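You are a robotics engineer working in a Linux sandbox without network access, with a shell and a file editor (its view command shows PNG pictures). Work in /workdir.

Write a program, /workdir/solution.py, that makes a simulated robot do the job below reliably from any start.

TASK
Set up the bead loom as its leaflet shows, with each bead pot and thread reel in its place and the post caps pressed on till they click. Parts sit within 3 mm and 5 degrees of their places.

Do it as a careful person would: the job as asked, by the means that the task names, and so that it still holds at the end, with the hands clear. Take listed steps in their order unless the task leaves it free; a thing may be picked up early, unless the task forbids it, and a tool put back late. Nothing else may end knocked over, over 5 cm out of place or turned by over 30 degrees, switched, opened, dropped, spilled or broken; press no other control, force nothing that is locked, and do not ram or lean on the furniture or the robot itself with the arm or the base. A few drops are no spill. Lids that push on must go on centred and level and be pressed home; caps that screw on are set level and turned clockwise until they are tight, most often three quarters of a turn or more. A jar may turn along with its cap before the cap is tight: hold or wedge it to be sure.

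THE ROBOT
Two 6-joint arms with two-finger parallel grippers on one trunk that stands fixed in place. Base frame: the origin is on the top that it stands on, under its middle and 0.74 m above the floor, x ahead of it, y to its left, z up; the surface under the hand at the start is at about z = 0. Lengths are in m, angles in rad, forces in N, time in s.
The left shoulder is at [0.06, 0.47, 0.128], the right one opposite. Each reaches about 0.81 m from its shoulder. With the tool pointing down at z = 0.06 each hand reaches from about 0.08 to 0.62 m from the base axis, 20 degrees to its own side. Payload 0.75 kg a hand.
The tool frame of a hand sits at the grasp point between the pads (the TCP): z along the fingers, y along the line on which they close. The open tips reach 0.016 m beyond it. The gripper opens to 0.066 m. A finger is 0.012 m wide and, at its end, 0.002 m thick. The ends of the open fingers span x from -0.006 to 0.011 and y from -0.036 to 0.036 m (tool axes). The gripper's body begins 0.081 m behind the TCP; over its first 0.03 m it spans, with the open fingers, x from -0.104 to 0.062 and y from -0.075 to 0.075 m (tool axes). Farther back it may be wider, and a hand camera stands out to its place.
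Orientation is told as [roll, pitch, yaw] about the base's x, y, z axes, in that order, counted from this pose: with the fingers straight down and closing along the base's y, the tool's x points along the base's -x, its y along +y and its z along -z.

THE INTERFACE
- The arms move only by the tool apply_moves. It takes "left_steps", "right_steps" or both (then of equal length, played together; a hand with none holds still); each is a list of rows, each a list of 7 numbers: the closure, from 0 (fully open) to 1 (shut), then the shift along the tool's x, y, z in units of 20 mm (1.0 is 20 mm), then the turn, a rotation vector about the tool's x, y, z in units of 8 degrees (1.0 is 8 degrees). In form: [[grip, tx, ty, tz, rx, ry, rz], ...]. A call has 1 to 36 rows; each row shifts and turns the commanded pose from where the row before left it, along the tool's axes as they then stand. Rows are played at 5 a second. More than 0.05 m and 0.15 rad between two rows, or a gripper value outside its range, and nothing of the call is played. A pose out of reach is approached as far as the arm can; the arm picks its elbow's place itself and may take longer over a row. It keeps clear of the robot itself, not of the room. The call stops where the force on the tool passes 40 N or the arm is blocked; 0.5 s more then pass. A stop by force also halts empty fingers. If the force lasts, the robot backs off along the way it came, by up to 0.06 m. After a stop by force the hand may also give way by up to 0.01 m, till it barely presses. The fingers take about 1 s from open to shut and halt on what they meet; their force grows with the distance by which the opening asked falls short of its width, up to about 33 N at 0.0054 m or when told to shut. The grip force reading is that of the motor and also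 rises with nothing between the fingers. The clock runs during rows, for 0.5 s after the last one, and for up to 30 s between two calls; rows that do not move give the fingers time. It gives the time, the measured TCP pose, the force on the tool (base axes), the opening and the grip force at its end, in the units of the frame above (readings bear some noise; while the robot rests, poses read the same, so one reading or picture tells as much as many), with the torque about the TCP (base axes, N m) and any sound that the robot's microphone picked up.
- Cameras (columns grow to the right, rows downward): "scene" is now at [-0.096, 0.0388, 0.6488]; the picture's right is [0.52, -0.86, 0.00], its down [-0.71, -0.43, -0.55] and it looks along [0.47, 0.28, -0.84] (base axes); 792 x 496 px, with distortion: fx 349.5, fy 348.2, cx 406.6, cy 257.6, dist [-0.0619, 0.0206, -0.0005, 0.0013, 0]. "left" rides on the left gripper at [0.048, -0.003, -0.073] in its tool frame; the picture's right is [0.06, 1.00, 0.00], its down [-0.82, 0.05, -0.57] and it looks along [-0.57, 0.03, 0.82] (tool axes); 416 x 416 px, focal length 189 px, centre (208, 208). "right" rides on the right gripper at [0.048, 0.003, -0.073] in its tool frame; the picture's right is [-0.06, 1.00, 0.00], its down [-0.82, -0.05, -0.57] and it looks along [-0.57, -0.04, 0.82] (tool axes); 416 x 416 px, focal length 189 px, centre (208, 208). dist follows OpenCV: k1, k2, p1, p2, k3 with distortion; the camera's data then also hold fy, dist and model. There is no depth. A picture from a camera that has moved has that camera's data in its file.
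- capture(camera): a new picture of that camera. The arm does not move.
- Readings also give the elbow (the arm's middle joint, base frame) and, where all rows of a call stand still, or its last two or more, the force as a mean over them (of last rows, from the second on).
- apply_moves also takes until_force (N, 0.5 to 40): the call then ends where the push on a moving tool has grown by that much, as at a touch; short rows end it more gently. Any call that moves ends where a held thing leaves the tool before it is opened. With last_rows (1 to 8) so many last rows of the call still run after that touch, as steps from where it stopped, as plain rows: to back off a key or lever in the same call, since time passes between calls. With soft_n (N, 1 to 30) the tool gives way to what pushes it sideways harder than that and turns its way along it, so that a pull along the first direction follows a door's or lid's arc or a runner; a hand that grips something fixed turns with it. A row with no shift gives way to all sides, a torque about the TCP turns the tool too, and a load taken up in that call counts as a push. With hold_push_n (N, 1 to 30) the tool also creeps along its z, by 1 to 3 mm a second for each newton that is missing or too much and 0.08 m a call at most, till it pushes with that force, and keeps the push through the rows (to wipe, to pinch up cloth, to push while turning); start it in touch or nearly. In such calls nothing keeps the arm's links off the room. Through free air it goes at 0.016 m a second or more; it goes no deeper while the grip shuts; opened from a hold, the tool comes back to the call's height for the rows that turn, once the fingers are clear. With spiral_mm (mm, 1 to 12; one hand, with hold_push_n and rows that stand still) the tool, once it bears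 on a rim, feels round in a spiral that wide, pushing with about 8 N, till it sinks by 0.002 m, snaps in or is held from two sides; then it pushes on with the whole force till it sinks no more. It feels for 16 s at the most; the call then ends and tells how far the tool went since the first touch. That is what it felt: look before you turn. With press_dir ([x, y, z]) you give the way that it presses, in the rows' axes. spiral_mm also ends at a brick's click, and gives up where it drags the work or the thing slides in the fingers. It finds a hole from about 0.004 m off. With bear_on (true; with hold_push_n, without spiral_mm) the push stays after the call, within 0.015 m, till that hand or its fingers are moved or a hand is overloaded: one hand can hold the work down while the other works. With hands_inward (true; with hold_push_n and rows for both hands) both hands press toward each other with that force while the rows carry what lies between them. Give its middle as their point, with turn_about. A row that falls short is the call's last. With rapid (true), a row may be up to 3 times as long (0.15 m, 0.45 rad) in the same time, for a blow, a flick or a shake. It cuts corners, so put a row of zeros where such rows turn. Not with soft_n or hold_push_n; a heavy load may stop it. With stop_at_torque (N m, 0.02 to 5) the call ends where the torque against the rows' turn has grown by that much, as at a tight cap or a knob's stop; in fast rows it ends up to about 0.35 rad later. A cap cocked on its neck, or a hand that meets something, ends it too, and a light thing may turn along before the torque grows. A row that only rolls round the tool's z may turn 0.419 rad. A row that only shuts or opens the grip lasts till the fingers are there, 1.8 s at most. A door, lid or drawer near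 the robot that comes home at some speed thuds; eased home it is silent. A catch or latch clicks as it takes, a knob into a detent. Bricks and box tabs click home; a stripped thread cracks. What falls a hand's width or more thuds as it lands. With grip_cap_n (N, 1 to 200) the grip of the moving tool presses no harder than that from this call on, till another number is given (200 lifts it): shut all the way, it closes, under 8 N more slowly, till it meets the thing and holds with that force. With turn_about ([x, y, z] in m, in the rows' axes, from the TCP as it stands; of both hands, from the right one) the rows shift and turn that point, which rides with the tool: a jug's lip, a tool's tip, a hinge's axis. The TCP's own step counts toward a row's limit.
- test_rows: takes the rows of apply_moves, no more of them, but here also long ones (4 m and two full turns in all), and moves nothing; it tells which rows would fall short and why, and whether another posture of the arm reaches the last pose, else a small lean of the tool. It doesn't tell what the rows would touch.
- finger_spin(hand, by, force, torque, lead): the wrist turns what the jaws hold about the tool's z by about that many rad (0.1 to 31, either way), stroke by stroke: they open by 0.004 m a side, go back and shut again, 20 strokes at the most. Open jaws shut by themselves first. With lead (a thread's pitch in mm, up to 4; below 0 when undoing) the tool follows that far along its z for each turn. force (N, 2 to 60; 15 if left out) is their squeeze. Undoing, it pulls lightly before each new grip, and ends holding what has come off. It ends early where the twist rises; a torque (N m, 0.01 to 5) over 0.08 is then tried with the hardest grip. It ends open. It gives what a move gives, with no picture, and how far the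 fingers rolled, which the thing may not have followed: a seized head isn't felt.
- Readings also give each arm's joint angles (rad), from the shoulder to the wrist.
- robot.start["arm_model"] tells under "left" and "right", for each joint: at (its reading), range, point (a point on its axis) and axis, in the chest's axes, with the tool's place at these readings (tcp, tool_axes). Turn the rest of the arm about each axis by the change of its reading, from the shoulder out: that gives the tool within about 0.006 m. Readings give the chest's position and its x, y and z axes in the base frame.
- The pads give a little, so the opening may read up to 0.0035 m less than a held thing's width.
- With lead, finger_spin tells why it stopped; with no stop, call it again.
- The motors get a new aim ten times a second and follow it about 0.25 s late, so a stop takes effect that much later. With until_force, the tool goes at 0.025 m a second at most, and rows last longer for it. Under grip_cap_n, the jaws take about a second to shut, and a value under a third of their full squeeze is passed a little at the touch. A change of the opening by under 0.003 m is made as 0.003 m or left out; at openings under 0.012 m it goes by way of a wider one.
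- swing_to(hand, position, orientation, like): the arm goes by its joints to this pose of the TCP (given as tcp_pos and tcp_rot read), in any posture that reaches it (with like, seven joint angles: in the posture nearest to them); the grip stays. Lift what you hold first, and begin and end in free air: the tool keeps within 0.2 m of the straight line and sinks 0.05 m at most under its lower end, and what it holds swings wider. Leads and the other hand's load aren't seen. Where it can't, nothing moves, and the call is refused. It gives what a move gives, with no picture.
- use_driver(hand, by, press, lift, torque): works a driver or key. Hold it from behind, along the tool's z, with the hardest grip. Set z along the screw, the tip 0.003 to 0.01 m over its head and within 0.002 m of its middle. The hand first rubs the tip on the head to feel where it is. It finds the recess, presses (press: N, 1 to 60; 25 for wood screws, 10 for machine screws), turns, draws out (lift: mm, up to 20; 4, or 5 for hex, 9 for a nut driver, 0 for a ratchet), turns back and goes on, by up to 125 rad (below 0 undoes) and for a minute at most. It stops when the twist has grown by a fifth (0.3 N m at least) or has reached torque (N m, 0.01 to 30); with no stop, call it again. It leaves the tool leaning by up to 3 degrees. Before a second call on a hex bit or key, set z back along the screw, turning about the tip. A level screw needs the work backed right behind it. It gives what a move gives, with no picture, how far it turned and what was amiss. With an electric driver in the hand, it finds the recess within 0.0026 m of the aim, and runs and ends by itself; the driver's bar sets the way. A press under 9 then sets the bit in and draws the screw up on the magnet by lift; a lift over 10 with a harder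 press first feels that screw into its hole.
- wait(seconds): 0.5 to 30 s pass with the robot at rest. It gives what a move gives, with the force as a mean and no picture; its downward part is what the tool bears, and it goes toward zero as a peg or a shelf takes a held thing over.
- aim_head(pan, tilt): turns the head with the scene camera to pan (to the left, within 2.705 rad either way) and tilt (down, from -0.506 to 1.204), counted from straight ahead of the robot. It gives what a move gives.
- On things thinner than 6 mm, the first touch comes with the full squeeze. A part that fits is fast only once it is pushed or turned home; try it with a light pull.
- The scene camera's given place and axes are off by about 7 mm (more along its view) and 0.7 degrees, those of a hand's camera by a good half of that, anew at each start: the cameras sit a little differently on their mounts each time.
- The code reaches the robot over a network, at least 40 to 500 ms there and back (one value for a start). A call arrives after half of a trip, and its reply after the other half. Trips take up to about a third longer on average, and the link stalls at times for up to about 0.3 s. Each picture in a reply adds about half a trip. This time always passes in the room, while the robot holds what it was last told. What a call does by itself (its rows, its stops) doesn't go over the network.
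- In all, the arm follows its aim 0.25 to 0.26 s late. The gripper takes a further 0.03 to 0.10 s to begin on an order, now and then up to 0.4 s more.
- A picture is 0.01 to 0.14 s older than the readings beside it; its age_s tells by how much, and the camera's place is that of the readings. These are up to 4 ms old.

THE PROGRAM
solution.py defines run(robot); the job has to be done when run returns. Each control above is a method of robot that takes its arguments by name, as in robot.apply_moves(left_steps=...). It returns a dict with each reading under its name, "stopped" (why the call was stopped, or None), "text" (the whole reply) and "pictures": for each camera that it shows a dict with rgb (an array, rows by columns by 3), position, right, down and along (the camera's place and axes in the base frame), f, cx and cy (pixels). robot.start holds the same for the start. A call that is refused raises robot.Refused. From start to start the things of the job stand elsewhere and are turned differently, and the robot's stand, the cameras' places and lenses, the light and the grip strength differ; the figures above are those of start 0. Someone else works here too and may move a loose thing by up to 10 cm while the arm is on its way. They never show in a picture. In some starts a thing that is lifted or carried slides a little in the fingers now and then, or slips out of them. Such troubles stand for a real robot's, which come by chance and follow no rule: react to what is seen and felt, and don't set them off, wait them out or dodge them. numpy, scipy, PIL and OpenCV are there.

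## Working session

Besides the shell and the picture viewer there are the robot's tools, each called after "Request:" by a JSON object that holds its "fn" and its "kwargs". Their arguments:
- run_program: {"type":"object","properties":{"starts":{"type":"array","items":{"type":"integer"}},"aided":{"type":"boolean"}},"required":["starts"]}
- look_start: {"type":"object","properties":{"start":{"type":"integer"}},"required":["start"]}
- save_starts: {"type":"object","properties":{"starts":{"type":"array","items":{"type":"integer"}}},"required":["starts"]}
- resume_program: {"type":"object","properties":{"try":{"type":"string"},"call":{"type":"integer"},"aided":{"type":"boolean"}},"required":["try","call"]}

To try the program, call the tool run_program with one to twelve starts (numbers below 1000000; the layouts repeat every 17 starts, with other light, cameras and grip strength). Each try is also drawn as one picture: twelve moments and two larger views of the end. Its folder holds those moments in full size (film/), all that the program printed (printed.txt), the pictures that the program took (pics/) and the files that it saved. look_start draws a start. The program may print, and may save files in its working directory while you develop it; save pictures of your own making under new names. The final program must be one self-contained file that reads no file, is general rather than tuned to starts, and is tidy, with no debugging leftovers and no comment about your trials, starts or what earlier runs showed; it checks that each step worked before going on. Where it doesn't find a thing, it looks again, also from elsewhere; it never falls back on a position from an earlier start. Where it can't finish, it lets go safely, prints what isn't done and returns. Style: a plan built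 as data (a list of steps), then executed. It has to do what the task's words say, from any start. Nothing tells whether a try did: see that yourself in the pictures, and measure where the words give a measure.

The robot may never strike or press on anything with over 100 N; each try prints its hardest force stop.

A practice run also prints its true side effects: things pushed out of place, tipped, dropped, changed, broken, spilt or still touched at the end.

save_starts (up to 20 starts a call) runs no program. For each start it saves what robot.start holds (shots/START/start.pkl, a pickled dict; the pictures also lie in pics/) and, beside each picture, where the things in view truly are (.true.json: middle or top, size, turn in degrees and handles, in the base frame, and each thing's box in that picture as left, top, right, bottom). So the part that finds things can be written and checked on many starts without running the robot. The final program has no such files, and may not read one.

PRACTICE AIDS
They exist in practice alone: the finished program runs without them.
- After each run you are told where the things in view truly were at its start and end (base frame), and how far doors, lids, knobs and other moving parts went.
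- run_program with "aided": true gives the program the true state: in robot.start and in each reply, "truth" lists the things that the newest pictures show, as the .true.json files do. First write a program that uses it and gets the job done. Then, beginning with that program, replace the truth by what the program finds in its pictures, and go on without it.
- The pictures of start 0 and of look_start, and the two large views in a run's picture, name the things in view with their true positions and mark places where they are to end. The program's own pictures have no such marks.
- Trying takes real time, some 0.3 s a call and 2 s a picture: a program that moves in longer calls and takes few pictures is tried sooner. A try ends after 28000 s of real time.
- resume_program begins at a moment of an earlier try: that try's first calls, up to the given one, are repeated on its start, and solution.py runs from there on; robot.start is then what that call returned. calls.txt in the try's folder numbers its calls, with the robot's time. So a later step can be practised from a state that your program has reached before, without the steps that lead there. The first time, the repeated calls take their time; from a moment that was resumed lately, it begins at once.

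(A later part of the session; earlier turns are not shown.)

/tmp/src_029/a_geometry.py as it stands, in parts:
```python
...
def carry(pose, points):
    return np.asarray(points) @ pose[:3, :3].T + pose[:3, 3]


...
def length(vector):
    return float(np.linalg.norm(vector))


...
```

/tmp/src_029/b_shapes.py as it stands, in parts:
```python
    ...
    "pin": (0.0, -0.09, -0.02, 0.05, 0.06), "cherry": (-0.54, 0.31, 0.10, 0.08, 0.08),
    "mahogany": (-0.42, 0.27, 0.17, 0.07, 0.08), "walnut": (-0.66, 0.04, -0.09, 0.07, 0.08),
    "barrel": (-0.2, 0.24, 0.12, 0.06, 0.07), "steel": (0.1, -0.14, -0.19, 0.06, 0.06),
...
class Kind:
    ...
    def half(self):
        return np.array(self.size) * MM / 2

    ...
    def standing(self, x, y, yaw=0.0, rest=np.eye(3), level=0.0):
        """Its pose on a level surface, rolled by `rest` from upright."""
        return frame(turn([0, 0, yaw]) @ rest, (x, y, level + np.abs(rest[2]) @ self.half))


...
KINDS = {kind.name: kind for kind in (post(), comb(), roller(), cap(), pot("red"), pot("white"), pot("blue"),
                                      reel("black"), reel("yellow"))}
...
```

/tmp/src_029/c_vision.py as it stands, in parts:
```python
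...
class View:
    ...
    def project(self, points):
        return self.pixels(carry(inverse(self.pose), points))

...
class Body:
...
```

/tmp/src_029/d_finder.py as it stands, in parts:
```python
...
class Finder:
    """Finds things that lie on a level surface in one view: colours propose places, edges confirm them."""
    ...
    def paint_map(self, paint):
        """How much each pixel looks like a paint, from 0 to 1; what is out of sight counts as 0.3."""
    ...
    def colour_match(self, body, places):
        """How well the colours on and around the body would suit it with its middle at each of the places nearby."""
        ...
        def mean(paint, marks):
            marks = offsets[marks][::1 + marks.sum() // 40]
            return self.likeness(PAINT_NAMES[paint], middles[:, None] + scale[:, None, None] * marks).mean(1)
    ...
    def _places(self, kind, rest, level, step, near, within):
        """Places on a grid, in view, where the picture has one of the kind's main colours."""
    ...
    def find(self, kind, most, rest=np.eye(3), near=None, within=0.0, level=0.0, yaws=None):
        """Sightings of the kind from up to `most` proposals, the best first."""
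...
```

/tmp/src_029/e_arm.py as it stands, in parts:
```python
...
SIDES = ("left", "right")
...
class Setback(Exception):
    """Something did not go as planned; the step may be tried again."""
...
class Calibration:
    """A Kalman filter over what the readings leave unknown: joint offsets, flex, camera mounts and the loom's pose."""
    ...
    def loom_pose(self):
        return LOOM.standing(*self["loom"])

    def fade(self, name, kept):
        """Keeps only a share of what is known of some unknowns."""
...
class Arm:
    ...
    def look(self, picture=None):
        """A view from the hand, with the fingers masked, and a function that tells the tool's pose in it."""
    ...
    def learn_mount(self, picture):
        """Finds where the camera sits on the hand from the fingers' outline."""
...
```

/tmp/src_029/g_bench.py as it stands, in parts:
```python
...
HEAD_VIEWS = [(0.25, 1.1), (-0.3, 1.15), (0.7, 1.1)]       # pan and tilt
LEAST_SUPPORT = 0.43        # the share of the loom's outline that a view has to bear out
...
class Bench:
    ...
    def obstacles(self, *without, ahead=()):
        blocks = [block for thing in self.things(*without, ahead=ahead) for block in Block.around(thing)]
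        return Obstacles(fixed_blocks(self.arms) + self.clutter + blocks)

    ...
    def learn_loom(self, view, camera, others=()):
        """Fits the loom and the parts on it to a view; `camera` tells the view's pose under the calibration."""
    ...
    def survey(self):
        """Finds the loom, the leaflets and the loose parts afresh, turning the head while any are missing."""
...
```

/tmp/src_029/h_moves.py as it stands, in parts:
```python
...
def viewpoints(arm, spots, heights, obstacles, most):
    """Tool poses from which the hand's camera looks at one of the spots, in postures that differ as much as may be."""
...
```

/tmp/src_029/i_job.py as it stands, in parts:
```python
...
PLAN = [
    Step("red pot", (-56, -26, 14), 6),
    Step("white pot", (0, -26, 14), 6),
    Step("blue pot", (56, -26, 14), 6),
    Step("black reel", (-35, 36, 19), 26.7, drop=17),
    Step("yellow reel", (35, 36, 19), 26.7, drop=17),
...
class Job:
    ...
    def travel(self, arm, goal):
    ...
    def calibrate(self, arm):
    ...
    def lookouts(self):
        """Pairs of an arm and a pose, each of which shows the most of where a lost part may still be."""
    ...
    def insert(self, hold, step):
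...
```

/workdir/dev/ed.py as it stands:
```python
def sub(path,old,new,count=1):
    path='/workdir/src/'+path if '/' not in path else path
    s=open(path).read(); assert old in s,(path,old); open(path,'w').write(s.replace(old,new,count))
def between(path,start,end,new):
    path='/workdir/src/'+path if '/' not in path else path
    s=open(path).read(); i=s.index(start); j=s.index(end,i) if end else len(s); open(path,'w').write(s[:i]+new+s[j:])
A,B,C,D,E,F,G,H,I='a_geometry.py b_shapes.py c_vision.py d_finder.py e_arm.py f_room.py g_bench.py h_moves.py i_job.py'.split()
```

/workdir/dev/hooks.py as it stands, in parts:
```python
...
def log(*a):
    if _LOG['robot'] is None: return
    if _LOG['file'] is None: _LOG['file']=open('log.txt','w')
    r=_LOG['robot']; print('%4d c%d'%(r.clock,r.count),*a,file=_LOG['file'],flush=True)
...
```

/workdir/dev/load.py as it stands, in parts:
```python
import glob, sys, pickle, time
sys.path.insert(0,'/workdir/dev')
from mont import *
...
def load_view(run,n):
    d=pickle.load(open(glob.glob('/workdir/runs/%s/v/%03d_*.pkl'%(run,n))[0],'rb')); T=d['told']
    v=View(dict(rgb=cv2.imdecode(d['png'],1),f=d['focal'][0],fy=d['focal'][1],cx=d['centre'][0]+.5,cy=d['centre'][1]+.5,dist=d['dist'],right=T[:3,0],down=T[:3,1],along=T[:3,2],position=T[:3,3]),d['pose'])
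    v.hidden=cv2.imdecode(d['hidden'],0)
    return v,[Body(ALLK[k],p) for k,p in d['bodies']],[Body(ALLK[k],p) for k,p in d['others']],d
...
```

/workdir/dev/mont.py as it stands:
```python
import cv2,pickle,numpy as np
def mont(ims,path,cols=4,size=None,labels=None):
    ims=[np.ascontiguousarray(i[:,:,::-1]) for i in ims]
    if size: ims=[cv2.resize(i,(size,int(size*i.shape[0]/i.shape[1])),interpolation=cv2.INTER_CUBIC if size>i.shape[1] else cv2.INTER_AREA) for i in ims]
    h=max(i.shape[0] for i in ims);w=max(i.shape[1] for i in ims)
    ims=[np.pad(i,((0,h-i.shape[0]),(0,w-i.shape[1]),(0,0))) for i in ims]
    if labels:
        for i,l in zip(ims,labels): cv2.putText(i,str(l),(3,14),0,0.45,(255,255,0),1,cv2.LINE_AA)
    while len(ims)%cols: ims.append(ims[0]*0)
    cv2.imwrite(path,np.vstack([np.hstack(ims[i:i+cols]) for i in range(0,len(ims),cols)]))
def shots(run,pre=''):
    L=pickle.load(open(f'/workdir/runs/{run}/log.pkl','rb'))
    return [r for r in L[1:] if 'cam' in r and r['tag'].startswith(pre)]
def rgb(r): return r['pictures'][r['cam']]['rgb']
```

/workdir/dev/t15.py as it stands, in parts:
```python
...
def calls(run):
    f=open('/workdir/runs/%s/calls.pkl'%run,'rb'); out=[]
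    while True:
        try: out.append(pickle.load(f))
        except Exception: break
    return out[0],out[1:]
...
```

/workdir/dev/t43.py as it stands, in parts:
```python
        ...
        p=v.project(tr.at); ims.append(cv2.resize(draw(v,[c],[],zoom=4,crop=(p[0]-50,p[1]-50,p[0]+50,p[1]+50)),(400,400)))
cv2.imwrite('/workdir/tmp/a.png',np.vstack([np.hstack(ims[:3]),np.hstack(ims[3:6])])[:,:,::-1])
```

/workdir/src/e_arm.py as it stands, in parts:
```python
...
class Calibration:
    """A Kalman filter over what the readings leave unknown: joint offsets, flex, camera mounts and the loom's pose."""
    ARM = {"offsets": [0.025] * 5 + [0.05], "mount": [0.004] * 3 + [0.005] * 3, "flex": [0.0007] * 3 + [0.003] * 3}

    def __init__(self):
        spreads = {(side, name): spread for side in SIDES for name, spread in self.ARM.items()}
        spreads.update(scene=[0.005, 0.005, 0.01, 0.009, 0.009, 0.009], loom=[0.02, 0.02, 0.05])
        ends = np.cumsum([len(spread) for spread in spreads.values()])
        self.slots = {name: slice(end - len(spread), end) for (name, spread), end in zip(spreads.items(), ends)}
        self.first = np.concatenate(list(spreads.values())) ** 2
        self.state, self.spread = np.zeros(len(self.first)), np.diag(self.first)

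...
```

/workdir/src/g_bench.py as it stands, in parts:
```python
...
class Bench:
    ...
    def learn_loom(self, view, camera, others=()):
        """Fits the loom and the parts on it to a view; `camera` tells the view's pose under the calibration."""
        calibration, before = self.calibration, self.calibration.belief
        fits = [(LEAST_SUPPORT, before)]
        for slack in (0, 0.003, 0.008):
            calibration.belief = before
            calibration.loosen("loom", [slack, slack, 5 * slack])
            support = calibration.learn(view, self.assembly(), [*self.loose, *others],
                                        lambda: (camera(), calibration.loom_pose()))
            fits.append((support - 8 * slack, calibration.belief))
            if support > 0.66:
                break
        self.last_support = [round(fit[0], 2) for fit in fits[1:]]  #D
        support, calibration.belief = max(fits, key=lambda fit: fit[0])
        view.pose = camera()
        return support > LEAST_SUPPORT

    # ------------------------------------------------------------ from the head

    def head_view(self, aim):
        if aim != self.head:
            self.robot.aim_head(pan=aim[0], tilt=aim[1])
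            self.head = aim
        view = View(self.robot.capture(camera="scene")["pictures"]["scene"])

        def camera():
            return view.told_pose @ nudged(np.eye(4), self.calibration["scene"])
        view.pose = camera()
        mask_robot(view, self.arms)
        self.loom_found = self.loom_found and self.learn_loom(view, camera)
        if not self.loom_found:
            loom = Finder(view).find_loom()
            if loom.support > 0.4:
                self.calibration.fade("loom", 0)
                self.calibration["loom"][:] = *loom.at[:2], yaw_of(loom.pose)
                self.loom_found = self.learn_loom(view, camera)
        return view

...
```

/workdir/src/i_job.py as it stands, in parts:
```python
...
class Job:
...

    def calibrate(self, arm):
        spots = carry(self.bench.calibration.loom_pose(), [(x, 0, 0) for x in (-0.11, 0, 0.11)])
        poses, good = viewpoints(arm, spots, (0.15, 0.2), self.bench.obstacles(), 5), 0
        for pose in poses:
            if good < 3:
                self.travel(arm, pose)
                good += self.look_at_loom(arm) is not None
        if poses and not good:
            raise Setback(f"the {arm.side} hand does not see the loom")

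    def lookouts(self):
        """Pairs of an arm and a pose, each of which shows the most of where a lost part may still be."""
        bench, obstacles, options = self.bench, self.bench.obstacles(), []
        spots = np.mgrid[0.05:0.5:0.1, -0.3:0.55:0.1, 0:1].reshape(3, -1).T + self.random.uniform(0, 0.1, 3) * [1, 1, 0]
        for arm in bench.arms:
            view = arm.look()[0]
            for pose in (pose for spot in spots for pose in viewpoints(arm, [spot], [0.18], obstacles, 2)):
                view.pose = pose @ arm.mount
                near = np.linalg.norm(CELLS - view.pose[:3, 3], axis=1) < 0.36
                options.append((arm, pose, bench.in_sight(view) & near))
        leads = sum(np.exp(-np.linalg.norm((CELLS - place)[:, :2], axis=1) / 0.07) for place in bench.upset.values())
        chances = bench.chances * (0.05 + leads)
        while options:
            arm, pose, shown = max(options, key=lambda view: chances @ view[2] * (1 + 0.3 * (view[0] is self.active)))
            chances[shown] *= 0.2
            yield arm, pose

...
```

```bash
cd /workdir; ls runs/029_start100/pics | head -12; cat runs/029_start100/pics/$(ls runs/029_start100/pics | grep json | sed -n 4p) | head -c 700; echo; sed -n 1,30p runs/029_start100/calls.txt | tr '\n' ';'; cat dev/t15.py | head -20; sed -n 1,60p src/c_vision.py
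```

```text
000_left.json
000_left.png
000_right.json
000_right.png
000_scene.json
000_scene.png
007_scene.json
007_scene.png
010_left.json
010_left.png
012_left.json
012_left.png
{"position": [-0.0951, 0.0166, 0.641], "right": [0.2478, -0.9688, 0.0], "down": [-0.8626, -0.2206, -0.4552], "along": [0.441, 0.1128, -0.8904], "f": 331.4, "cx": 406.6, "cy": 257.6, "fy": 330.1, "dist": [-0.0619, 0.0206, -0.0005, 0.0013, 0], "model": "radial", "age_s": 0.116}
1 0.9 s swing_to;2 2.3 s apply_moves;3 3.1 s swing_to;4 4.7 s apply_moves;5 5.9 s aim_head;6 5.9 s capture;7 14.7 s apply_moves;8 14.8 s capture;9 18.5 s apply_moves;10 18.6 s capture;11 25.1 s apply_moves;12 25.2 s capture;13 29.6 s apply_moves;14 33.5 s apply_moves;15 33.6 s capture;16 36.6 s apply_moves;17 36.7 s capture;18 42.9 s apply_moves;19 43.0 s capture;20 43.9 s apply_moves;21 48.5 s apply_moves;22 48.6 s capture;23 57.5 s apply_moves;24 57.6 s capture;25 59.0 s apply_moves;26 60.4 s apply_moves;27 60.4 s capture;28 62.8 s apply_moves;29 68.0 s apply_moves;30 68.1 s capture;import pickle,sys,numpy as np
def calls(run):
    f=open('/workdir/runs/%s/calls.pkl'%run,'rb'); out=[]
    while True:
        try: out.append(pickle.load(f))
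        except Exception: break
    return out[0],out[1:]
if __name__=='__main__':
  for run in sys.argv[1:]:
    s,C=calls(run)
    for i,(name,k,r,aim) in enumerate(C):
        if r.get('stopped') and 'block' in r['stopped']:
            side='left' if 'left_steps' in k or k.get('hand')=='left' else 'right'
            print(run,i+1,side,r['stopped'][:90],np.round(r[side+'_joint angles'],3),np.round(r[side+'_elbow'],3),np.round(r[side+'_tcp_pos'],3),np.round(r[side+'_tcp_rot'],2))


# ---------------------------------------------------------------- pictures

TO_TONES = np.array([[0.3, 0.5, 0.2], [1, -1, 0], [0, 1, -1]], np.float32)   # brightness, redness, yellowness
TONE_SPREAD = np.array([0.30, 0.07, 0.11])
DARK_FLOOR = 12.0
PAINT_NAMES = list(PAINTS)
PAINT_TONES = np.array([PAINTS[name][:3] for name in PAINT_NAMES])


class View:
    """A picture with its camera's pose (x right, y down, z along) and the steps in tone at each pixel."""

    def __init__(self, picture, pose=None):
        self.rgb = np.asarray(picture["rgb"])
        self.size = np.array(self.rgb.shape[1::-1])
        self.focal = np.array([picture["f"], picture.get("fy", picture["f"])])
        self.centre = np.array([picture["cx"], picture["cy"]]) - 0.5
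        self.dist = np.asarray(picture["dist"], float) if picture.get("dist") is not None else None
        axes = Rotation.from_matrix(np.c_[picture["right"], picture["down"], picture["along"]]).as_matrix()
        self.told_pose = frame(axes, picture["position"])
        self.pose = self.told_pose if pose is None else pose
        self.hidden = np.zeros(self.rgb.shape[:2], np.uint8)
        self._steps = {}

    def steps(self, blur):
        """Gradients along x and y, scaled so that an edge gives its full step in log tone."""
        if blur not in self._steps:
            image = self.rgb.astype(np.float32)
            sharp = cv2.GaussianBlur(image, (0, 0), blur)
            scale = 2.5 * np.hypot(blur, 0.9) / (cv2.GaussianBlur(image, (0, 0), 2.0 + blur) + DARK_FLOOR)
            scale = scale.astype(np.float32)
            self._steps[blur] = [cv2.transform(cv2.Scharr(sharp, cv2.CV_32F, *way, scale=1 / 32) * scale, TO_TONES)
                                 for way in ((1, 0), (0, 1))]
        return self._steps[blur]

    def light(self):
        """A factor that turns the steps back into steps in light; in log tone an edge lies too far to its dark side."""
        image = self.rgb.astype(np.float32) @ TO_TONES[0]
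        return (cv2.GaussianBlur(image, (0, 0), 2.6) + DARK_FLOOR) * np.sqrt(cv2.GaussianBlur(image, (0, 0), 0.6) + 3)

    def pixels(self, local):
        """Pixels of points that are given in the camera's axes."""
        flat = local[..., :2] / np.maximum(local[..., 2:], 1e-3)
        if self.dist is not None:
            k1, k2, p1, p2, _ = self.dist
            x, y = flat[..., 0], flat[..., 1]
            r2 = np.minimum(x * x + y * y, 4.0)
            gain = 1 + k1 * r2 + k2 * r2 * r2
            flat = np.stack([x * gain + 2 * p1 * x * y + p2 * (r2 + 2 * x * x),
                             y * gain + p1 * (r2 + 2 * y * y) + 2 * p2 * x * y], -1)
        return flat * self.focal + self.centre

    def project(self, points):
        return self.pixels(carry(inverse(self.pose), points))

    def rays(self, pixels):
        pixels = np.asarray(pixels, float).reshape(-1, 2)
```

```bash
cd /workdir; cat > dev/replay.py <<'EOF'
exec(open('/workdir/dev/load.py').read())
import json
from t15 import calls
from PIL import Image
def pic_of(path):
    d=json.load(open(path+'.json')); d['rgb']=np.array(Image.open(path+'.png').convert('RGB')); return d
class Replay:
    """serves a run's captures in their order; moves give the last reply before the next capture"""
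    Refused=KeyError
    def __init__(s,run):
        s.run=run; s.start,s.C=calls(run); P='/workdir/runs/%s/pics/'%run
        s.start=dict(s.start,pictures={c:pic_of(P+'000_'+c) for c in('left','right','scene')})
        s.pics=[f[:-5] for f in sorted(glob.glob(P+'*.json'),key=lambda f:int(os.path.basename(f).split('_')[0])) if not os.path.basename(f).startswith('000') and 'true' not in f]
        s.caps=[i for i,c in enumerate(s.C) if c[0]=='capture']; s.k=0
    def _move(s,**k):
        r=[c[2] for c in s.C[:s.caps[s.k]] if 'left_tcp_pos' in c[2]][-1]
        return dict(r,stopped=None)
    apply_moves=swing_to=aim_head=_move
    def capture(s,camera):
        c=s.C[s.caps[s.k]]; assert c[1]['camera']==camera,(c[1],camera); s.truth=c[2].get('truth')
        p=s.pics[s.k]; assert p.endswith(camera),p; s.k+=1
        return dict(c[2],pictures={camera:pic_of(p)})
EOF
python3 - <<'EOF'
import sys; sys.path.insert(0,'/workdir/dev')
from ed import *
sub(G,'''        """Fits the loom and the parts on it to a view; `camera` tells the view's pose under the calibration."""
''','''        """Fits the loom and the parts on it to a view, and gives the fit's support, or 0 if the loom is not there.

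        `camera` tells the view's pose under the calibration."""
''')
sub(G,'''        return support > LEAST_SUPPORT

''','''        return support * (support > LEAST_SUPPORT)

    def learn_arm(self, arm, looks):
        """Takes an arm's first looks at the loom in, in the order that fits best, since an early misfit would stick."""
        calibration, before, outcomes = self.calibration, self.calibration.belief, []
        for first in range(len(looks)):
            calibration.belief, support = before, 0
            for view, tool in looks[first:] + looks[:first]:
                support += self.learn_loom(view, lambda: tool() @ arm.mount)
                calibration.fade((arm.side, "flex"), 0.5)
            outcomes.append((support, calibration.belief))
        log("calibrated", arm.side, [round(float(outcome[0]), 2) for outcome in outcomes]); self.outcomes = outcomes  #D
        support, calibration.belief = max(outcomes, key=lambda outcome: outcome[0])
        if not support:
            raise Setback(f"the {arm.side} hand does not see the loom")

''')
sub(G,"self.loom_found = self.loom_found and self.learn_loom(view, camera)","self.loom_found = self.loom_found and self.learn_loom(view, camera) > 0")
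sub(G,"                self.loom_found = self.learn_loom(view, camera)\n","                self.loom_found = self.learn_loom(view, camera) > 0\n")
between(I,'    def calibrate(self, arm):','    def lookouts(self):','''    def calibrate(self, arm):
        spots, looks = carry(self.bench.calibration.loom_pose(), [(x, 0, 0) for x in (-0.11, 0, 0.11)]), []
        for pose in viewpoints(arm, spots, (0.15, 0.2), self.bench.obstacles(), 3):
            self.travel(arm, pose)
            looks.append(arm.look())
        if looks:
            self.bench.learn_arm(arm, looks)

''')
EOF
cat > dev/t44.py <<'EOF'
exec(open('/workdir/dev/replay.py').read())
def go(run):
    r=Replay(run); job=Job(r,PLAN); b=job.bench
    for arm in b.arms: arm.learn_mount(r.start['pictures'][arm.side])
    n=next(k for k,i in enumerate(r.caps) if r.C[i][1]['camera']!='scene')
    global HEAD_VIEWS
    keep=HEAD_VIEWS; HEAD_VIEWS=keep[:n]; b.survey(); HEAD_VIEWS=keep; r.k=n
    out=[]
    for arm in b.arms:
        looks=[]
        for k in range(3):
            arm.reply=r._move(); looks.append(arm.look())
        t=time.process_time(); b.learn_arm(arm,looks)
        sl=b.calibration.slots[arm.side,'offsets']
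        out.append('%s %s cpu %.1f'%(arm.side,' '.join('%.2f'%o[0] for o in b.outcomes),time.process_time()-t))
        if arm.side=='right': out.append(' '.join(str(np.degrees(o[1][0][sl]).round(1)) for o in b.outcomes))
    return run+' '+'; '.join(out)
if __name__=='__main__':
    from multiprocessing import Pool
    with Pool(6) as p:
        for o in p.imap(go,sys.argv[1:]): print(o,flush=True)
EOF
nproc; python3 dev/t44.py 029_start100 027_start83 023_start66 021_start49 029_start106 024_start74 021_start42 024_start72 029_start101 029_start102 029_start103 027_start79
```

```text
2
029_start100 left 2.76 2.82 2.80 cpu 1.2; right 2.09 2.14 2.05 cpu 1.9; [ 2.   0.7  1.1 -4.7 -2.3 -1. ] [ 2.1  1.   0.6 -5.  -2.  -0.8] [ 1.7  0.9  1.  -4.2 -2.  -1.1]
027_start83 left 2.66 2.70 2.67 cpu 1.2; right 1.99 2.23 1.83 cpu 2.2; [ 2.5  0.4  1.5 -5.  -2.1 -0.9] [ 2.5  0.5  1.2 -5.4 -2.2 -1.1] [ 2.   0.5  1.7 -4.3 -2.3 -1.4]
023_start66 left 2.74 2.78 2.77 cpu 1.1; right 1.88 2.11 1.94 cpu 2.2; [ 2.4  0.5  1.2 -4.8 -2.  -1. ] [ 2.4  0.6  1.  -5.2 -2.1 -1. ] [ 2.   0.4  1.6 -4.6 -2.3 -1.3]
021_start49 left 2.76 2.81 2.77 cpu 1.3; right 2.20 2.13 2.10 cpu 1.9; [ 2.3  0.7  1.1 -5.1 -2.4 -1.2] [ 2.1  0.7  1.1 -4.9 -2.1 -1.3] [ 2.1  0.7  1.2 -4.7 -2.3 -1.3]
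029_start106 left 2.78 2.80 2.78 cpu 1.3; right 2.37 1.66 2.27 cpu 1.7; [-1.5 -0.1 -0.3  4.9  0.7  5.3] [-0.5 -0.6  0.2  3.4  0.3  6. ] [-1.4 -0.2 -0.1  4.7  0.7  5.5]
024_start74 left 2.40 2.42 2.43 cpu 1.1; right 2.47 2.42 2.53 cpu 1.4; [-2.6 -0.1  1.1  4.6  1.7 -2.2] [-2.   0.6  0.1  4.   1.9 -1.5] [-2.7  0.1  0.5  4.   2.3 -2.7]
021_start42 left 2.43 2.45 2.29 cpu 1.2; right 2.29 2.28 2.24 cpu 1.3; [-0.1 -0.2  0.   0.9 -0.8  5.2] [-0.1 -0.2 -0.   0.9 -0.8  5.3] [-0.  -0.  -0.3  0.8 -0.8  5.3]
024_start72 left 2.77 2.79 2.76 cpu 1.2; right 2.29 2.14 2.35 cpu 1.4; [-1.7  0.2 -0.5  4.8  0.4  4.9] [-1.7  0.3 -0.7  4.8  0.6  5.1] [-1.7  0.2 -0.6  4.8  0.5  5. ]
029_start101 left 2.76 2.81 2.79 cpu 1.0; right 2.76 2.73 2.72 cpu 1.0; [ 0.1 -0.1  0.4  1.1 -2.3  1.3] [ 0.2 -0.1  0.4  1.  -2.3  1.3] [ 0.1 -0.   0.3  1.1 -2.3  1.2]
029_start102 left 2.74 2.69 2.76 cpu 1.0; right 2.31 2.28 2.29 cpu 1.0; [ 0.7  0.6 -0.2 -3.2 -1.   1.2] [ 0.6  0.5 -0.1 -3.1 -1.   1.1] [ 0.6  0.7 -0.3 -3.2 -0.9  1.1]
029_start103 left 2.74 2.76 2.77 cpu 1.1; right 2.51 2.49 2.51 cpu 0.9; [-0.  -0.2  0.3 -0.5  0.9  3.2] [ 0.  -0.2  0.3 -0.6  0.8  3.1] [-0.  -0.2  0.3 -0.6  0.9  3.2]
027_start79 left 2.76 2.75 2.75 cpu 1.1; right 2.51 2.50 2.52 cpu 0.9; [ 0.7 -0.1  0.2 -1.1 -2.1 -2.6] [ 0.7 -0.   0.2 -1.1 -2.2 -2.6] [ 0.7 -0.1  0.3 -1.1 -2.1 -2.5]
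```

```bash
cd /workdir; cat > dev/t45.py <<'EOF'
exec(open('/workdir/dev/load.py').read())
c=Calibration(); rows={}
for r in sorted(glob.glob('/workdir/runs/02[1-9]_start*')):
    cps=sorted(glob.glob(r+'/cp/*.pkl'))
    if len(cps)<20: continue
    st,sp=pickle.load(open(cps[-1],'rb'))['belief']; s=int(r.split('start')[-1])
    rows.setdefault(s%17,[]).append((s,st))
A=[]
for k in sorted(rows):
    for s,st in rows[k][-2:]:
        print('%2d %3d'%(k,s),*[np.degrees(st[c.slots[side,'offsets']]).round(1) for side in SIDES], (st[c.slots['right','mount']]*[1000,1000,1000,57,57,57]).round(1))
    A.append(rows[k][-1][1])
A=np.array(A)
for side in SIDES:
    for n in('offsets','mount'):
        v=A[:,c.slots[side,n]]; print(side,n,'mean',(v.mean(0)*1000).round(1),'rms',(np.sqrt((v**2).mean(0))*1000).round(1),'max',(abs(v).max(0)*1000).round(1))
v=A[:,c.slots['scene']]; print('scene',(np.sqrt((v**2).mean(0))*1000).round(1),(abs(v).max(0)*1000).round(1))
EOF
python3 dev/t45.py
```

```text
 0  68 [ 0.4 -0.1  0.5 -2.7 -2.3 -2.2] [ 1.1  0.3  0.  -3.2 -0.9  1.5] [-0.1  1.7 -2.2 -0.2  0.   0.1]
 0 102 [ 0.2  0.1  0.3 -2.7 -2.1 -2.2] [ 0.9  0.3  0.2 -3.1 -1.1  1.4] [ 1.9 -1.7  4.1 -0.1  0.   0.2]
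 1  69 [0.2 0.1 0.1 0.8 0.9 2.9] [-0.1  0.1 -0.2 -0.4  0.9  3.3] [ 8.9 -1.9 -3.2  0.1  0.2  0.1]
 1 103 [-0.2 -0.1  0.3  0.8  0.9  2.9] [ 0.1 -0.3  0.4 -0.4  0.9  3.3] [ 3.3  0.8 -0.7 -0.1  0.2 -0.2]
 2  70 [ 0.2 -0.5  0.3 -0.2  0.  -4.1] [-1.2 -0.1  0.6  3.5 -0.6  4.7] [-0.4  1.2  1.2  0.4 -0.2  0. ]
 2 104 [ 0.3 -0.3 -0.  -0.2  0.2 -4.2] [-1.3  0.1  0.3  3.5 -0.6  4.7] [ 4.5 -0.8  0.2  0.   0.1  0.2]
 3  71 [ 0.2 -0.3  0.2 -0.9  0.  -1.6] [-0.6  0.1  0.4  1.3  0.   2.2] [-2.  -2.3  3.1  0.1 -0.1  0. ]
 3 105 [ 0.4 -0.4  0.2 -0.8  0.1 -1.5] [-0.6  0.   0.6  1.3 -0.   2.2] [-0.6  0.6 -0.2  0.   0.2  0.3]
 4  72 [-0.   0.6 -0.5  0.8  0.9  2.7] [-1.8 -0.1 -0.1  4.9  0.4  5.4] [-6.4 -1.1  5.4  0.2  0.   0.1]
 4 106 [ 0.   0.6 -0.5  0.8  0.9  2.7] [-1.7 -0.1 -0.1  4.9  0.5  5.5] [ 2.9 -2.4 -1.5 -0.2 -0.1  0.2]
 5  73 [ 1.  -0.  -0.2 -1.3  1.6 -3.5] [ 0.5  0.1  0.4 -0.1 -1.7 -3.8] [-3.  -1.4  1.4 -0.2 -0.5 -0. ]
 5 107 [ 1.1 -0.1 -0.  -1.3  1.6 -3.5] [ 0.5  0.1  0.3 -0.1 -1.7 -3.8] [ 1.5  1.8  2.4 -0.1 -0.1 -0.1]
 6  74 [ 0.4 -0.6  0.6 -2.7 -1.2  1.3] [-2.3  0.1  0.6  4.4  2.2 -1.4] [-1.8  1.5 -0.1  0.1 -0.  -0.3]
 7  58 [-0.8  0.4 -0.1  3.1  0.8 -2. ] [ 0.7  0.2 -0.2 -0.9 -0.8 -4.3] [ 0.5  2.2 -3.6 -0.2  0.3  0.1]
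 7  75 [-0.8  0.3  0.1  3.1  0.7 -2.1] [ 0.9  0.2 -0.2 -0.8 -0.7 -4.2] [ 2.8 -1.6  0.3  0.3  0.2 -0.1]
 8  42 [-1.1  0.3  0.2  2.9 -1.8 -1.8] [-0.  -0.  -0.4  0.7 -0.7  5.4] [ 3.   1.7 -2.4  0.4  0.3 -0.1]
 8  76 [-0.9  0.3  0.1  2.9 -1.7 -1.8] [-0.1  0.1 -0.7  0.7 -0.6  5.3] [-1.5  0.8 -6.5  0.3 -0.4 -0.2]
 9  60 [-0.8  0.5  0.1  2.3 -0.9 -3.1] [-1.1 -0.3 -0.1  1.7  1.9 -2.4] [-2.4  2.8 -0.7 -0.4  0.1 -0.3]
 9  77 [-1.1  0.6  0.1  2.3 -0.8 -3. ] [-0.9 -0.4  0.   1.7  1.9 -1.8] [ 5.1  1.3 -5.5 -0.4  0.5  0. ]
10  61 [ 0.5 -0.2  0.2 -1.4 -0.   1.4] [ 1.1  0.2  0.4 -2.3 -2.2  2. ] [-6.9 -0.7  5.3  0.5 -0.2  0.2]
10  78 [ 0.8 -0.2  0.2 -1.4 -0.1  1.2] [ 1.1  0.2  0.3 -2.3 -2.3  1.8] [ 2.8 -1.6  4.7  0.1  0.1  0.4]
11  62 [ 0.9 -0.2  0.2 -1.9 -0.4  2. ] [ 0.7 -0.1  0.3 -1.3 -2.2 -2.3] [-4.4  2.1  0.1 -0.1 -0.1  0.2]
11  79 [ 0.9 -0.2  0.2 -1.9 -0.4  1.8] [ 0.8 -0.2  0.6 -1.3 -2.3 -2.4] [ 0.2 -2.1  2.2  0.  -0.2 -0. ]
12  63 [-0.9 -0.1 -0.   1.1 -0.8  0.7] [-0.3  0.4 -0.1 -1.   1.7 -1.7] [ 1.8  1.6 -1.9 -0.1 -0.1 -0.1]
12  80 [-1.  -0.1  0.1  1.  -0.8  0.7] [-0.2  0.3  0.  -1.1  1.7 -1.5] [ 1.7  4.5  1.1 -0.1 -0.   0.1]
13  64 [-0.4  0.2 -0.3  1.8  2.   0.4] [ 0.4  0.3 -0.  -1.1  0.4 -1.5] [-0.4 -1.3  0.5  0.3  0.   0. ]
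13  81 [-0.4  0.3 -0.2  1.8  2.   0.4] [ 0.6  0.2  0.1 -1.1  0.5 -1.4] [-2.5 -3.2 -0.4 -0.1  0.4  0.3]
14  65 [ 2.1 -0.  -0.1 -4.1  0.9  4.2] [-0.8 -0.5  0.4  2.9 -1.1 -2.7] [ 3.3  2.3 -8.1 -0.1 -0.2 -0. ]
14  82 [ 2.4  0.2 -0.3 -4.1  1.   4.3] [-0.9 -0.4  0.3  3.  -1.3 -2.7] [-4.   0.4  3.9 -0.3 -0.1 -0.2]
15  83 [ 0.4  0.  -0.1 -0.   1.4  1.2] [ 2.8  1.1 -0.3 -6.5 -2.  -1. ] [ 1.6  0.6 -2.8 -0.   0.1 -0.1]
15 100 [ 0.3  0.  -0.2  0.1  1.5  1.2] [ 2.7  1.3 -0.5 -6.5 -1.9 -0.8] [ 4.2 -2.5 -6.2  0.6 -0.2  0.2]
16  84 [ 0.7 -0.1  0.3  0.2 -0.5  0. ] [ 0.2  0.1 -0.1  0.6 -2.3  1.2] [-2.6 -2.2 -0.5 -0.1 -0.3  0. ]
16 101 [ 0.4 -0.   0.2  0.4 -0.5 -0.3] [ 0.3  0.  -0.   0.6 -2.3  1.5] [-0.8  1.5  0.8  0.2  0.3  0.1]
left offsets mean [ 2.8  0.3  1.2 -2.   1.1 -2.2] rms [15.   5.4  4.6 35.  19.8 41.7] max [41.2 10.4 10.3 71.5 36.6 75.7]
left mount mean [-1.3 -0.3 -0.1 -1.   0.6 -0.4] rms [3.7 1.9 3.2 6.  4.9 4.4] max [ 6.8  3.9  5.1 12.3 11.3  8. ]
right offsets mean [-0.4  1.7  2.2  3.5 -7.2  5.7] rms [20.4  6.8  6.4 48.6 26.3 53.3] max [ 46.3  23.1  11.6 112.8  40.3  95.4]
right mount mean [ 1.2 -0.2 -0.1  0.4  0.9  1.3] rms [2.8 2.  3.3 4.1 4.  3.8] max [ 5.1  4.5  6.5 10.   8.2  6.8]
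scene [3.1 3.2 6.4 6.8 6.9 7.4] [ 6.   6.2 15.2 11.9 12.7 18. ]
```

```bash
cd /workdir; python3 - <<'EOF'
import sys; sys.path.insert(0,'/workdir/dev')
from ed import *
sub(E,'''    ARM = {"offsets": [0.025] * 5 + [0.05], "mount": [0.004] * 3 + [0.005] * 3, "flex": [0.0007] * 3 + [0.003] * 3}
''','''    ARM = {"offsets": [0.023, 0.013, 0.013, 0.05, 0.027, 0.05], "mount": [0.004] * 3 + [0.005] * 3,
           "flex": [0.0007] * 3 + [0.003] * 3}
''')
EOF
python3 dev/t44.py 029_start100 027_start83 023_start66 021_start49 029_start106 024_start74 021_start42 024_start72 029_start101 029_start102 029_start103 027_start79 027_start82 029_start104 029_start105 029_start107 027_start77 027_start78 027_start80 027_start81
```

```text
029_start100 left 2.76 2.82 2.80 cpu 1.2; right 2.64 2.56 2.69 cpu 1.2; [ 2.7  0.8  0.2 -6.1 -2.  -0.5] [ 2.5  1.   0.  -5.9 -1.9 -0.6] [ 2.8  0.9 -0.1 -6.5 -1.8 -0.5]
027_start83 left 2.66 2.69 2.66 cpu 1.2; right 2.61 2.60 2.63 cpu 1.1; [ 3.1  0.6  0.4 -6.7 -2.1 -0.6] [ 3.   0.8  0.3 -6.5 -2.  -0.8] [ 3.   0.7  0.4 -6.5 -2.  -0.9]
023_start66 left 2.73 2.78 2.76 cpu 1.2; right 2.39 2.41 2.45 cpu 1.3; [ 2.9  0.7  0.3 -6.4 -2.  -0.6] [ 2.7  0.9  0.3 -6.1 -2.  -0.8] [ 2.8  0.8  0.2 -6.4 -2.  -0.8]
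021_start49 left 2.76 2.81 2.77 cpu 1.2; right 2.67 2.59 2.69 cpu 1.2; [ 2.9  0.8  0.2 -6.4 -2.2 -0.8] [ 2.7  1.   0.1 -6.  -2.  -1. ] [ 2.9  0.9 -0.  -6.5 -1.9 -0.9]
029_start106 left 2.79 2.81 2.79 cpu 1.2; right 2.38 2.36 2.40 cpu 1.6; [-1.5 -0.2 -0.   5.1  0.6  5.3] [-1.6 -0.1 -0.   5.2  0.7  5.3] [-1.5 -0.2 -0.   5.   0.7  5.4]
024_start74 left 2.44 2.42 2.42 cpu 1.3; right 2.39 2.43 2.57 cpu 1.0; [-2.7  0.1  0.7  4.6  2.  -2.4] [-2.4  0.6  0.1  4.4  2.1 -1.8] [-2.7  0.3  0.3  4.1  2.3 -2.6]
021_start42 left 2.46 2.48 2.46 cpu 1.0; right 2.28 2.28 2.25 cpu 1.3; [-0.2 -0.2  0.   1.  -0.8  5.3] [-0.2 -0.2 -0.   0.9 -0.8  5.2] [-0.1 -0.1 -0.1  0.9 -0.8  5.3]
024_start72 left 2.78 2.78 2.77 cpu 1.1; right 2.37 2.36 2.39 cpu 1.3; [-1.8  0.  -0.1  5.1  0.3  5. ] [-1.9  0.1 -0.2  5.2  0.5  5. ] [-1.8  0.  -0.2  5.1  0.4  5. ]
029_start101 left 2.76 2.80 2.78 cpu 0.9; right 2.75 2.72 2.73 cpu 0.9; [ 0.1 -0.   0.4  1.1 -2.3  1.2] [ 0.1 -0.   0.3  1.1 -2.3  1.3] [ 0.1  0.   0.3  1.1 -2.3  1.2]
029_start102 left 2.71 2.66 2.76 cpu 0.9; right 2.31 2.31 2.30 cpu 0.9; [ 0.7  0.4 -0.1 -3.4 -1.   1.4] [ 0.7  0.4 -0.  -3.3 -0.9  1.2] [ 0.7  0.5 -0.2 -3.3 -0.9  1.2]
029_start103 left 2.73 2.76 2.75 cpu 1.0; right 2.51 2.51 2.50 cpu 0.8; [-0.  -0.1  0.2 -0.6  1.   3.2] [ 0.  -0.1  0.2 -0.6  0.9  3.2] [ 0.  -0.1  0.2 -0.6  0.9  3.2]
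027_start79 left 2.76 2.76 2.75 cpu 0.9; right 2.51 2.50 2.55 cpu 0.8; [ 0.7 -0.   0.2 -1.2 -2.1 -2.6] [ 0.7 -0.   0.2 -1.2 -2.1 -2.6] [ 0.8 -0.   0.2 -1.2 -2.1 -2.5]
027_start82 left 2.71 2.71 2.65 cpu 1.0; right 2.43 2.39 2.52 cpu 0.8; [-1.7 -0.1  0.1  3.7 -0.3 -3.5] [-1.8 -0.1  0.1  3.7 -0.4 -3.6] [-1.6 -0.2  0.1  3.5  0.1 -3.1]
029_start104 left 2.80 2.81 2.81 cpu 0.9; right 2.57 2.57 2.57 cpu 0.8; [-1.3  0.2  0.   3.4 -0.5  4.4] [-1.3  0.2 -0.   3.4 -0.4  4.4] [-1.3  0.3 -0.1  3.5 -0.4  4.3]
029_start105 left 2.82 2.82 2.82 cpu 1.0; right 2.42 2.42 2.41 cpu 0.8; [-0.6  0.2  0.3  1.2  0.2  2.3] [-0.6  0.2  0.2  1.2  0.2  2.3] [-0.7  0.1  0.3  1.2  0.2  2.3]
029_start107 left 2.80 2.79 2.81 cpu 0.8; right 2.45 2.42 2.46 cpu 0.9; [ 0.5  0.2  0.  -0.1 -1.5 -4.1] [ 0.5  0.2  0.1 -0.1 -1.6 -4.1] [ 0.5  0.2  0.  -0.1 -1.5 -4.1]
027_start77 left 2.80 2.80 2.79 cpu 1.1; right 2.46 2.45 2.46 cpu 0.8; [-0.7 -0.4  0.   1.4  1.9 -1.8] [-0.8 -0.3  0.   1.5  2.1 -1.8] [-0.8 -0.4  0.2  1.5  2.  -1.8]
027_start78 left 2.85 2.86 2.87 cpu 1.1; right 2.72 2.70 2.69 cpu 0.8; [ 1.   0.3  0.3 -2.2 -2.2  2. ] [ 1.1  0.3  0.3 -2.2 -2.2  2. ] [ 1.   0.3  0.3 -2.2 -2.2  1.9]
027_start80 left 2.78 2.77 2.78 cpu 1.3; right 2.50 2.52 2.49 cpu 1.2; [-0.1  0.4  0.  -1.3  1.5 -1.5] [-0.1  0.4 -0.1 -1.3  1.5 -1.5] [-0.1  0.4 -0.  -1.3  1.5 -1.5]
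027_start81 left 2.72 2.74 2.72 cpu 1.2; right 2.65 2.65 2.66 cpu 0.9; [ 0.6  0.2  0.2 -1.1  0.6 -1.1] [ 0.6  0.2  0.2 -1.1  0.6 -1.1] [ 0.6  0.2  0.2 -1.1  0.6 -1.1]
```

```bash
cd /workdir; cat > dev/t46.py <<'EOF'
exec(open('/workdir/dev/load.py').read())
k=KINDS['comb']
for n in (1,2,3,10):
    v,b,o,d=load_view('029_start105',n)
    f=Finder(v,b[:1]); half=k.half[:2]
    places=f._places(k,np.eye(3),0,min(0.4*half.min(),0.012),None,0)
    t=np.array([0.1045,0.297,0.03]); near=places[np.linalg.norm(places-t,axis=1)<0.008]
    swing=0.7*half.min()/length(half); yaws=np.linspace(0,np.pi,int(np.ceil(np.pi/swing)),endpoint=False)
    sc=np.array([f.colour_match(Body(k,k.standing(*t[:2],y)),near) for y in yaws]) if len(near) else 0
    S=f.find(k,30)
    print(n,len(places),len(near),np.max(sc).round(2),len(yaws),[(i,round(s.merit,2)) for i,s in enumerate(S) if length(s.at-t)<0.01],len(S), np.round([s.colour for s in S],2))
    p=v.project(t).astype(int)
    M=[f.paint_map(x)[p[1]-40:p[1]+40,p[0]-40:p[0]+40] for x in('mahogany','spring','table')]
    if n==1: cv2.imwrite('/workdir/tmp/a.png',cv2.resize(np.hstack([v.rgb[p[1]-40:p[1]+40,p[0]-40:p[0]+40,::-1]]+[np.uint8(np.dstack([m*255]*3)) for m in M]),None,fx=4,fy=4,interpolation=cv2.INTER_NEAREST))
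EOF
python3 dev/t46.py; sed -n 1,30p src/b_shapes.py; cat dev/t9.py
```

```text
1 13243 10 0.35 21 [] 30 [0.79 0.44 0.43 0.41 0.39 0.42 0.38 0.31 0.41 0.37 0.38 0.35 0.39 0.32 0.41 0.37 0.35 0.35 0.33 0.35 0.37 0.23 0.29 0.3  0.38 0.37 0.27 0.31 0.27 0.39]
2 13111 10 0.35 21 [(1, np.float64(0.58))] 30 [0.78 0.46 0.41 0.41 0.44 0.37 0.37 0.4  0.46 0.3  0.45 0.32 0.38 0.46 0.46 0.36 0.27 0.38 0.4  0.33 0.4  0.37 0.35 0.33 0.37 0.35 0.29 0.34 0.3  0.37]
3 11843 10 0.35 21 [] 30 [0.84 0.45 0.35 0.35 0.35 0.35 0.38 0.46 0.39 0.29 0.37 0.47 0.28 0.39 0.46 0.35 0.35 0.4  0.32 0.39 0.23 0.35 0.42 0.35 0.29 0.34 0.36 0.34 0.35 0.41]
10 13224 10 0.38 21 [] 30 [0.72 0.35 0.35 0.43 0.34 0.36 0.46 0.44 0.37 0.39 0.37 0.46 0.42 0.32 0.32 0.42 0.35 0.37 0.34 0.34 0.23 0.39 0.32 0.25 0.35 0.33 0.36 0.33 0.29 0.29]


# ---------------------------------------------------------------- the kit

# Each paint's brightness, redness and yellowness against the table's (log units), and how far the last two vary.
PAINTS = {
    "table": (0.0, 0.0, 0.0, 0.04, 0.05), "pine": (0.35, -0.07, -0.01, 0.03, 0.04),
    "pin": (0.0, -0.09, -0.02, 0.05, 0.06), "cherry": (-0.54, 0.31, 0.10, 0.08, 0.08),
    "mahogany": (-0.42, 0.27, 0.17, 0.07, 0.08), "walnut": (-0.66, 0.04, -0.09, 0.07, 0.08),
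    "barrel": (-0.2, 0.24, 0.12, 0.06, 0.07), "steel": (0.1, -0.14, -0.19, 0.06, 0.06),
    "spring": (-0.2, -0.1, -0.18, 0.08, 0.07), "lid": (0.38, -0.14, -0.2, 0.07, 0.07),
    "white": (0.33, -0.13, -0.18, 0.06, 0.07), "paper": (0.35, -0.14, -0.17, 0.06, 0.07),
    "red": (-0.3, 0.55, -0.24, 0.25, 0.11), "blue": (-0.3, -0.42, -0.7, 0.18, 0.25),
    "yellow": (-0.2, 0.05, 0.8, 0.08, 0.25), "black": (-1.1, -0.13, -0.22, 0.06, 0.07),
    "finger": (-1.15, -0.12, -0.18, 0.06, 0.07),
}
GLARE = {"red": [(0.2, 0.2, -0.18, 0.1, 0.08)], "blue": [(0.15, -0.26, -0.42, 0.08, 0.08)],
         "white": [(0.45, -0.05, -0.08, 0.04, 0.04)], "lid": [(0.45, -0.05, -0.08, 0.05, 0.05)]}
BOTH = (-1, 1)
ALONG_Y = frame(turn([-np.pi / 2, 0, 0]))
BOARD_TOP = 9.5
WIDEST_PART = 62        # mm that the fingers can take
RESTS = [turn(np.pi / 2 * np.array(way)) for way in ((0, 0, 0), (0, -1, 0), (1, 0, 0), (0, 2, 0))]   # z, x, y, -z up


@dataclass(eq=False)
class Kind:
    """A kind of thing. Its origin is its middle, its z is up when it stands as in the leaflet; sizes are in mm."""
    name: str
    size: tuple
exec(open('/workdir/dev/load.py').read())
poses=pickle.load(open('/workdir/tmp/scene_poses.pkl','rb'))
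N=dict(post=4,comb=2,roller=2,cap=4)
for s in range(17):
    st=start_of(s); T=truth_of(s); v=View(st['pictures']['scene'],poses[s]); t0=time.time(); B=[truth_body(t) for t in T]
    F=Finder(v,B[:1]); line=''
    for n,k in KINDS.items():
        S=F.find(k,2*N.get(n,1)+3); mine=[b for b in B if b.kind is k]; good=[]
        for b in mine:
            c=[x for x in S if length(x.at-b.at)<0.007]
            if not c: line+=' MISS %s(%.2f,%.2f)'%(n,*b.at[:2])
            else:
                good+=c; dy=wrapped(yaw_of(c[0].pose)-yaw_of(b.pose),np.pi) if not k.round else 0
                if c[0].merit<0.6 or abs(dy)>0.2: line+=' weak %s c%.2f s%.2f y%.1f'%(n,c[0].colour,c[0].support,dy)
        for x in [x for x in S if x not in good][(4-len(mine) if n=='cap' else 0):]:
            if x.merit>0.5 and not(n=="cap" and x.support>0.9):
                o=min(B,key=lambda b:length(b.at-x.at)); line+=' |F %s c%.2f s%.2f %s'%(n,x.colour,x.support,o.kind.name if length(o.at-x.at)<0.07 else x.at[:2].round(2))
    print(s,'%.1fs'%(time.time()-t0),line)
```

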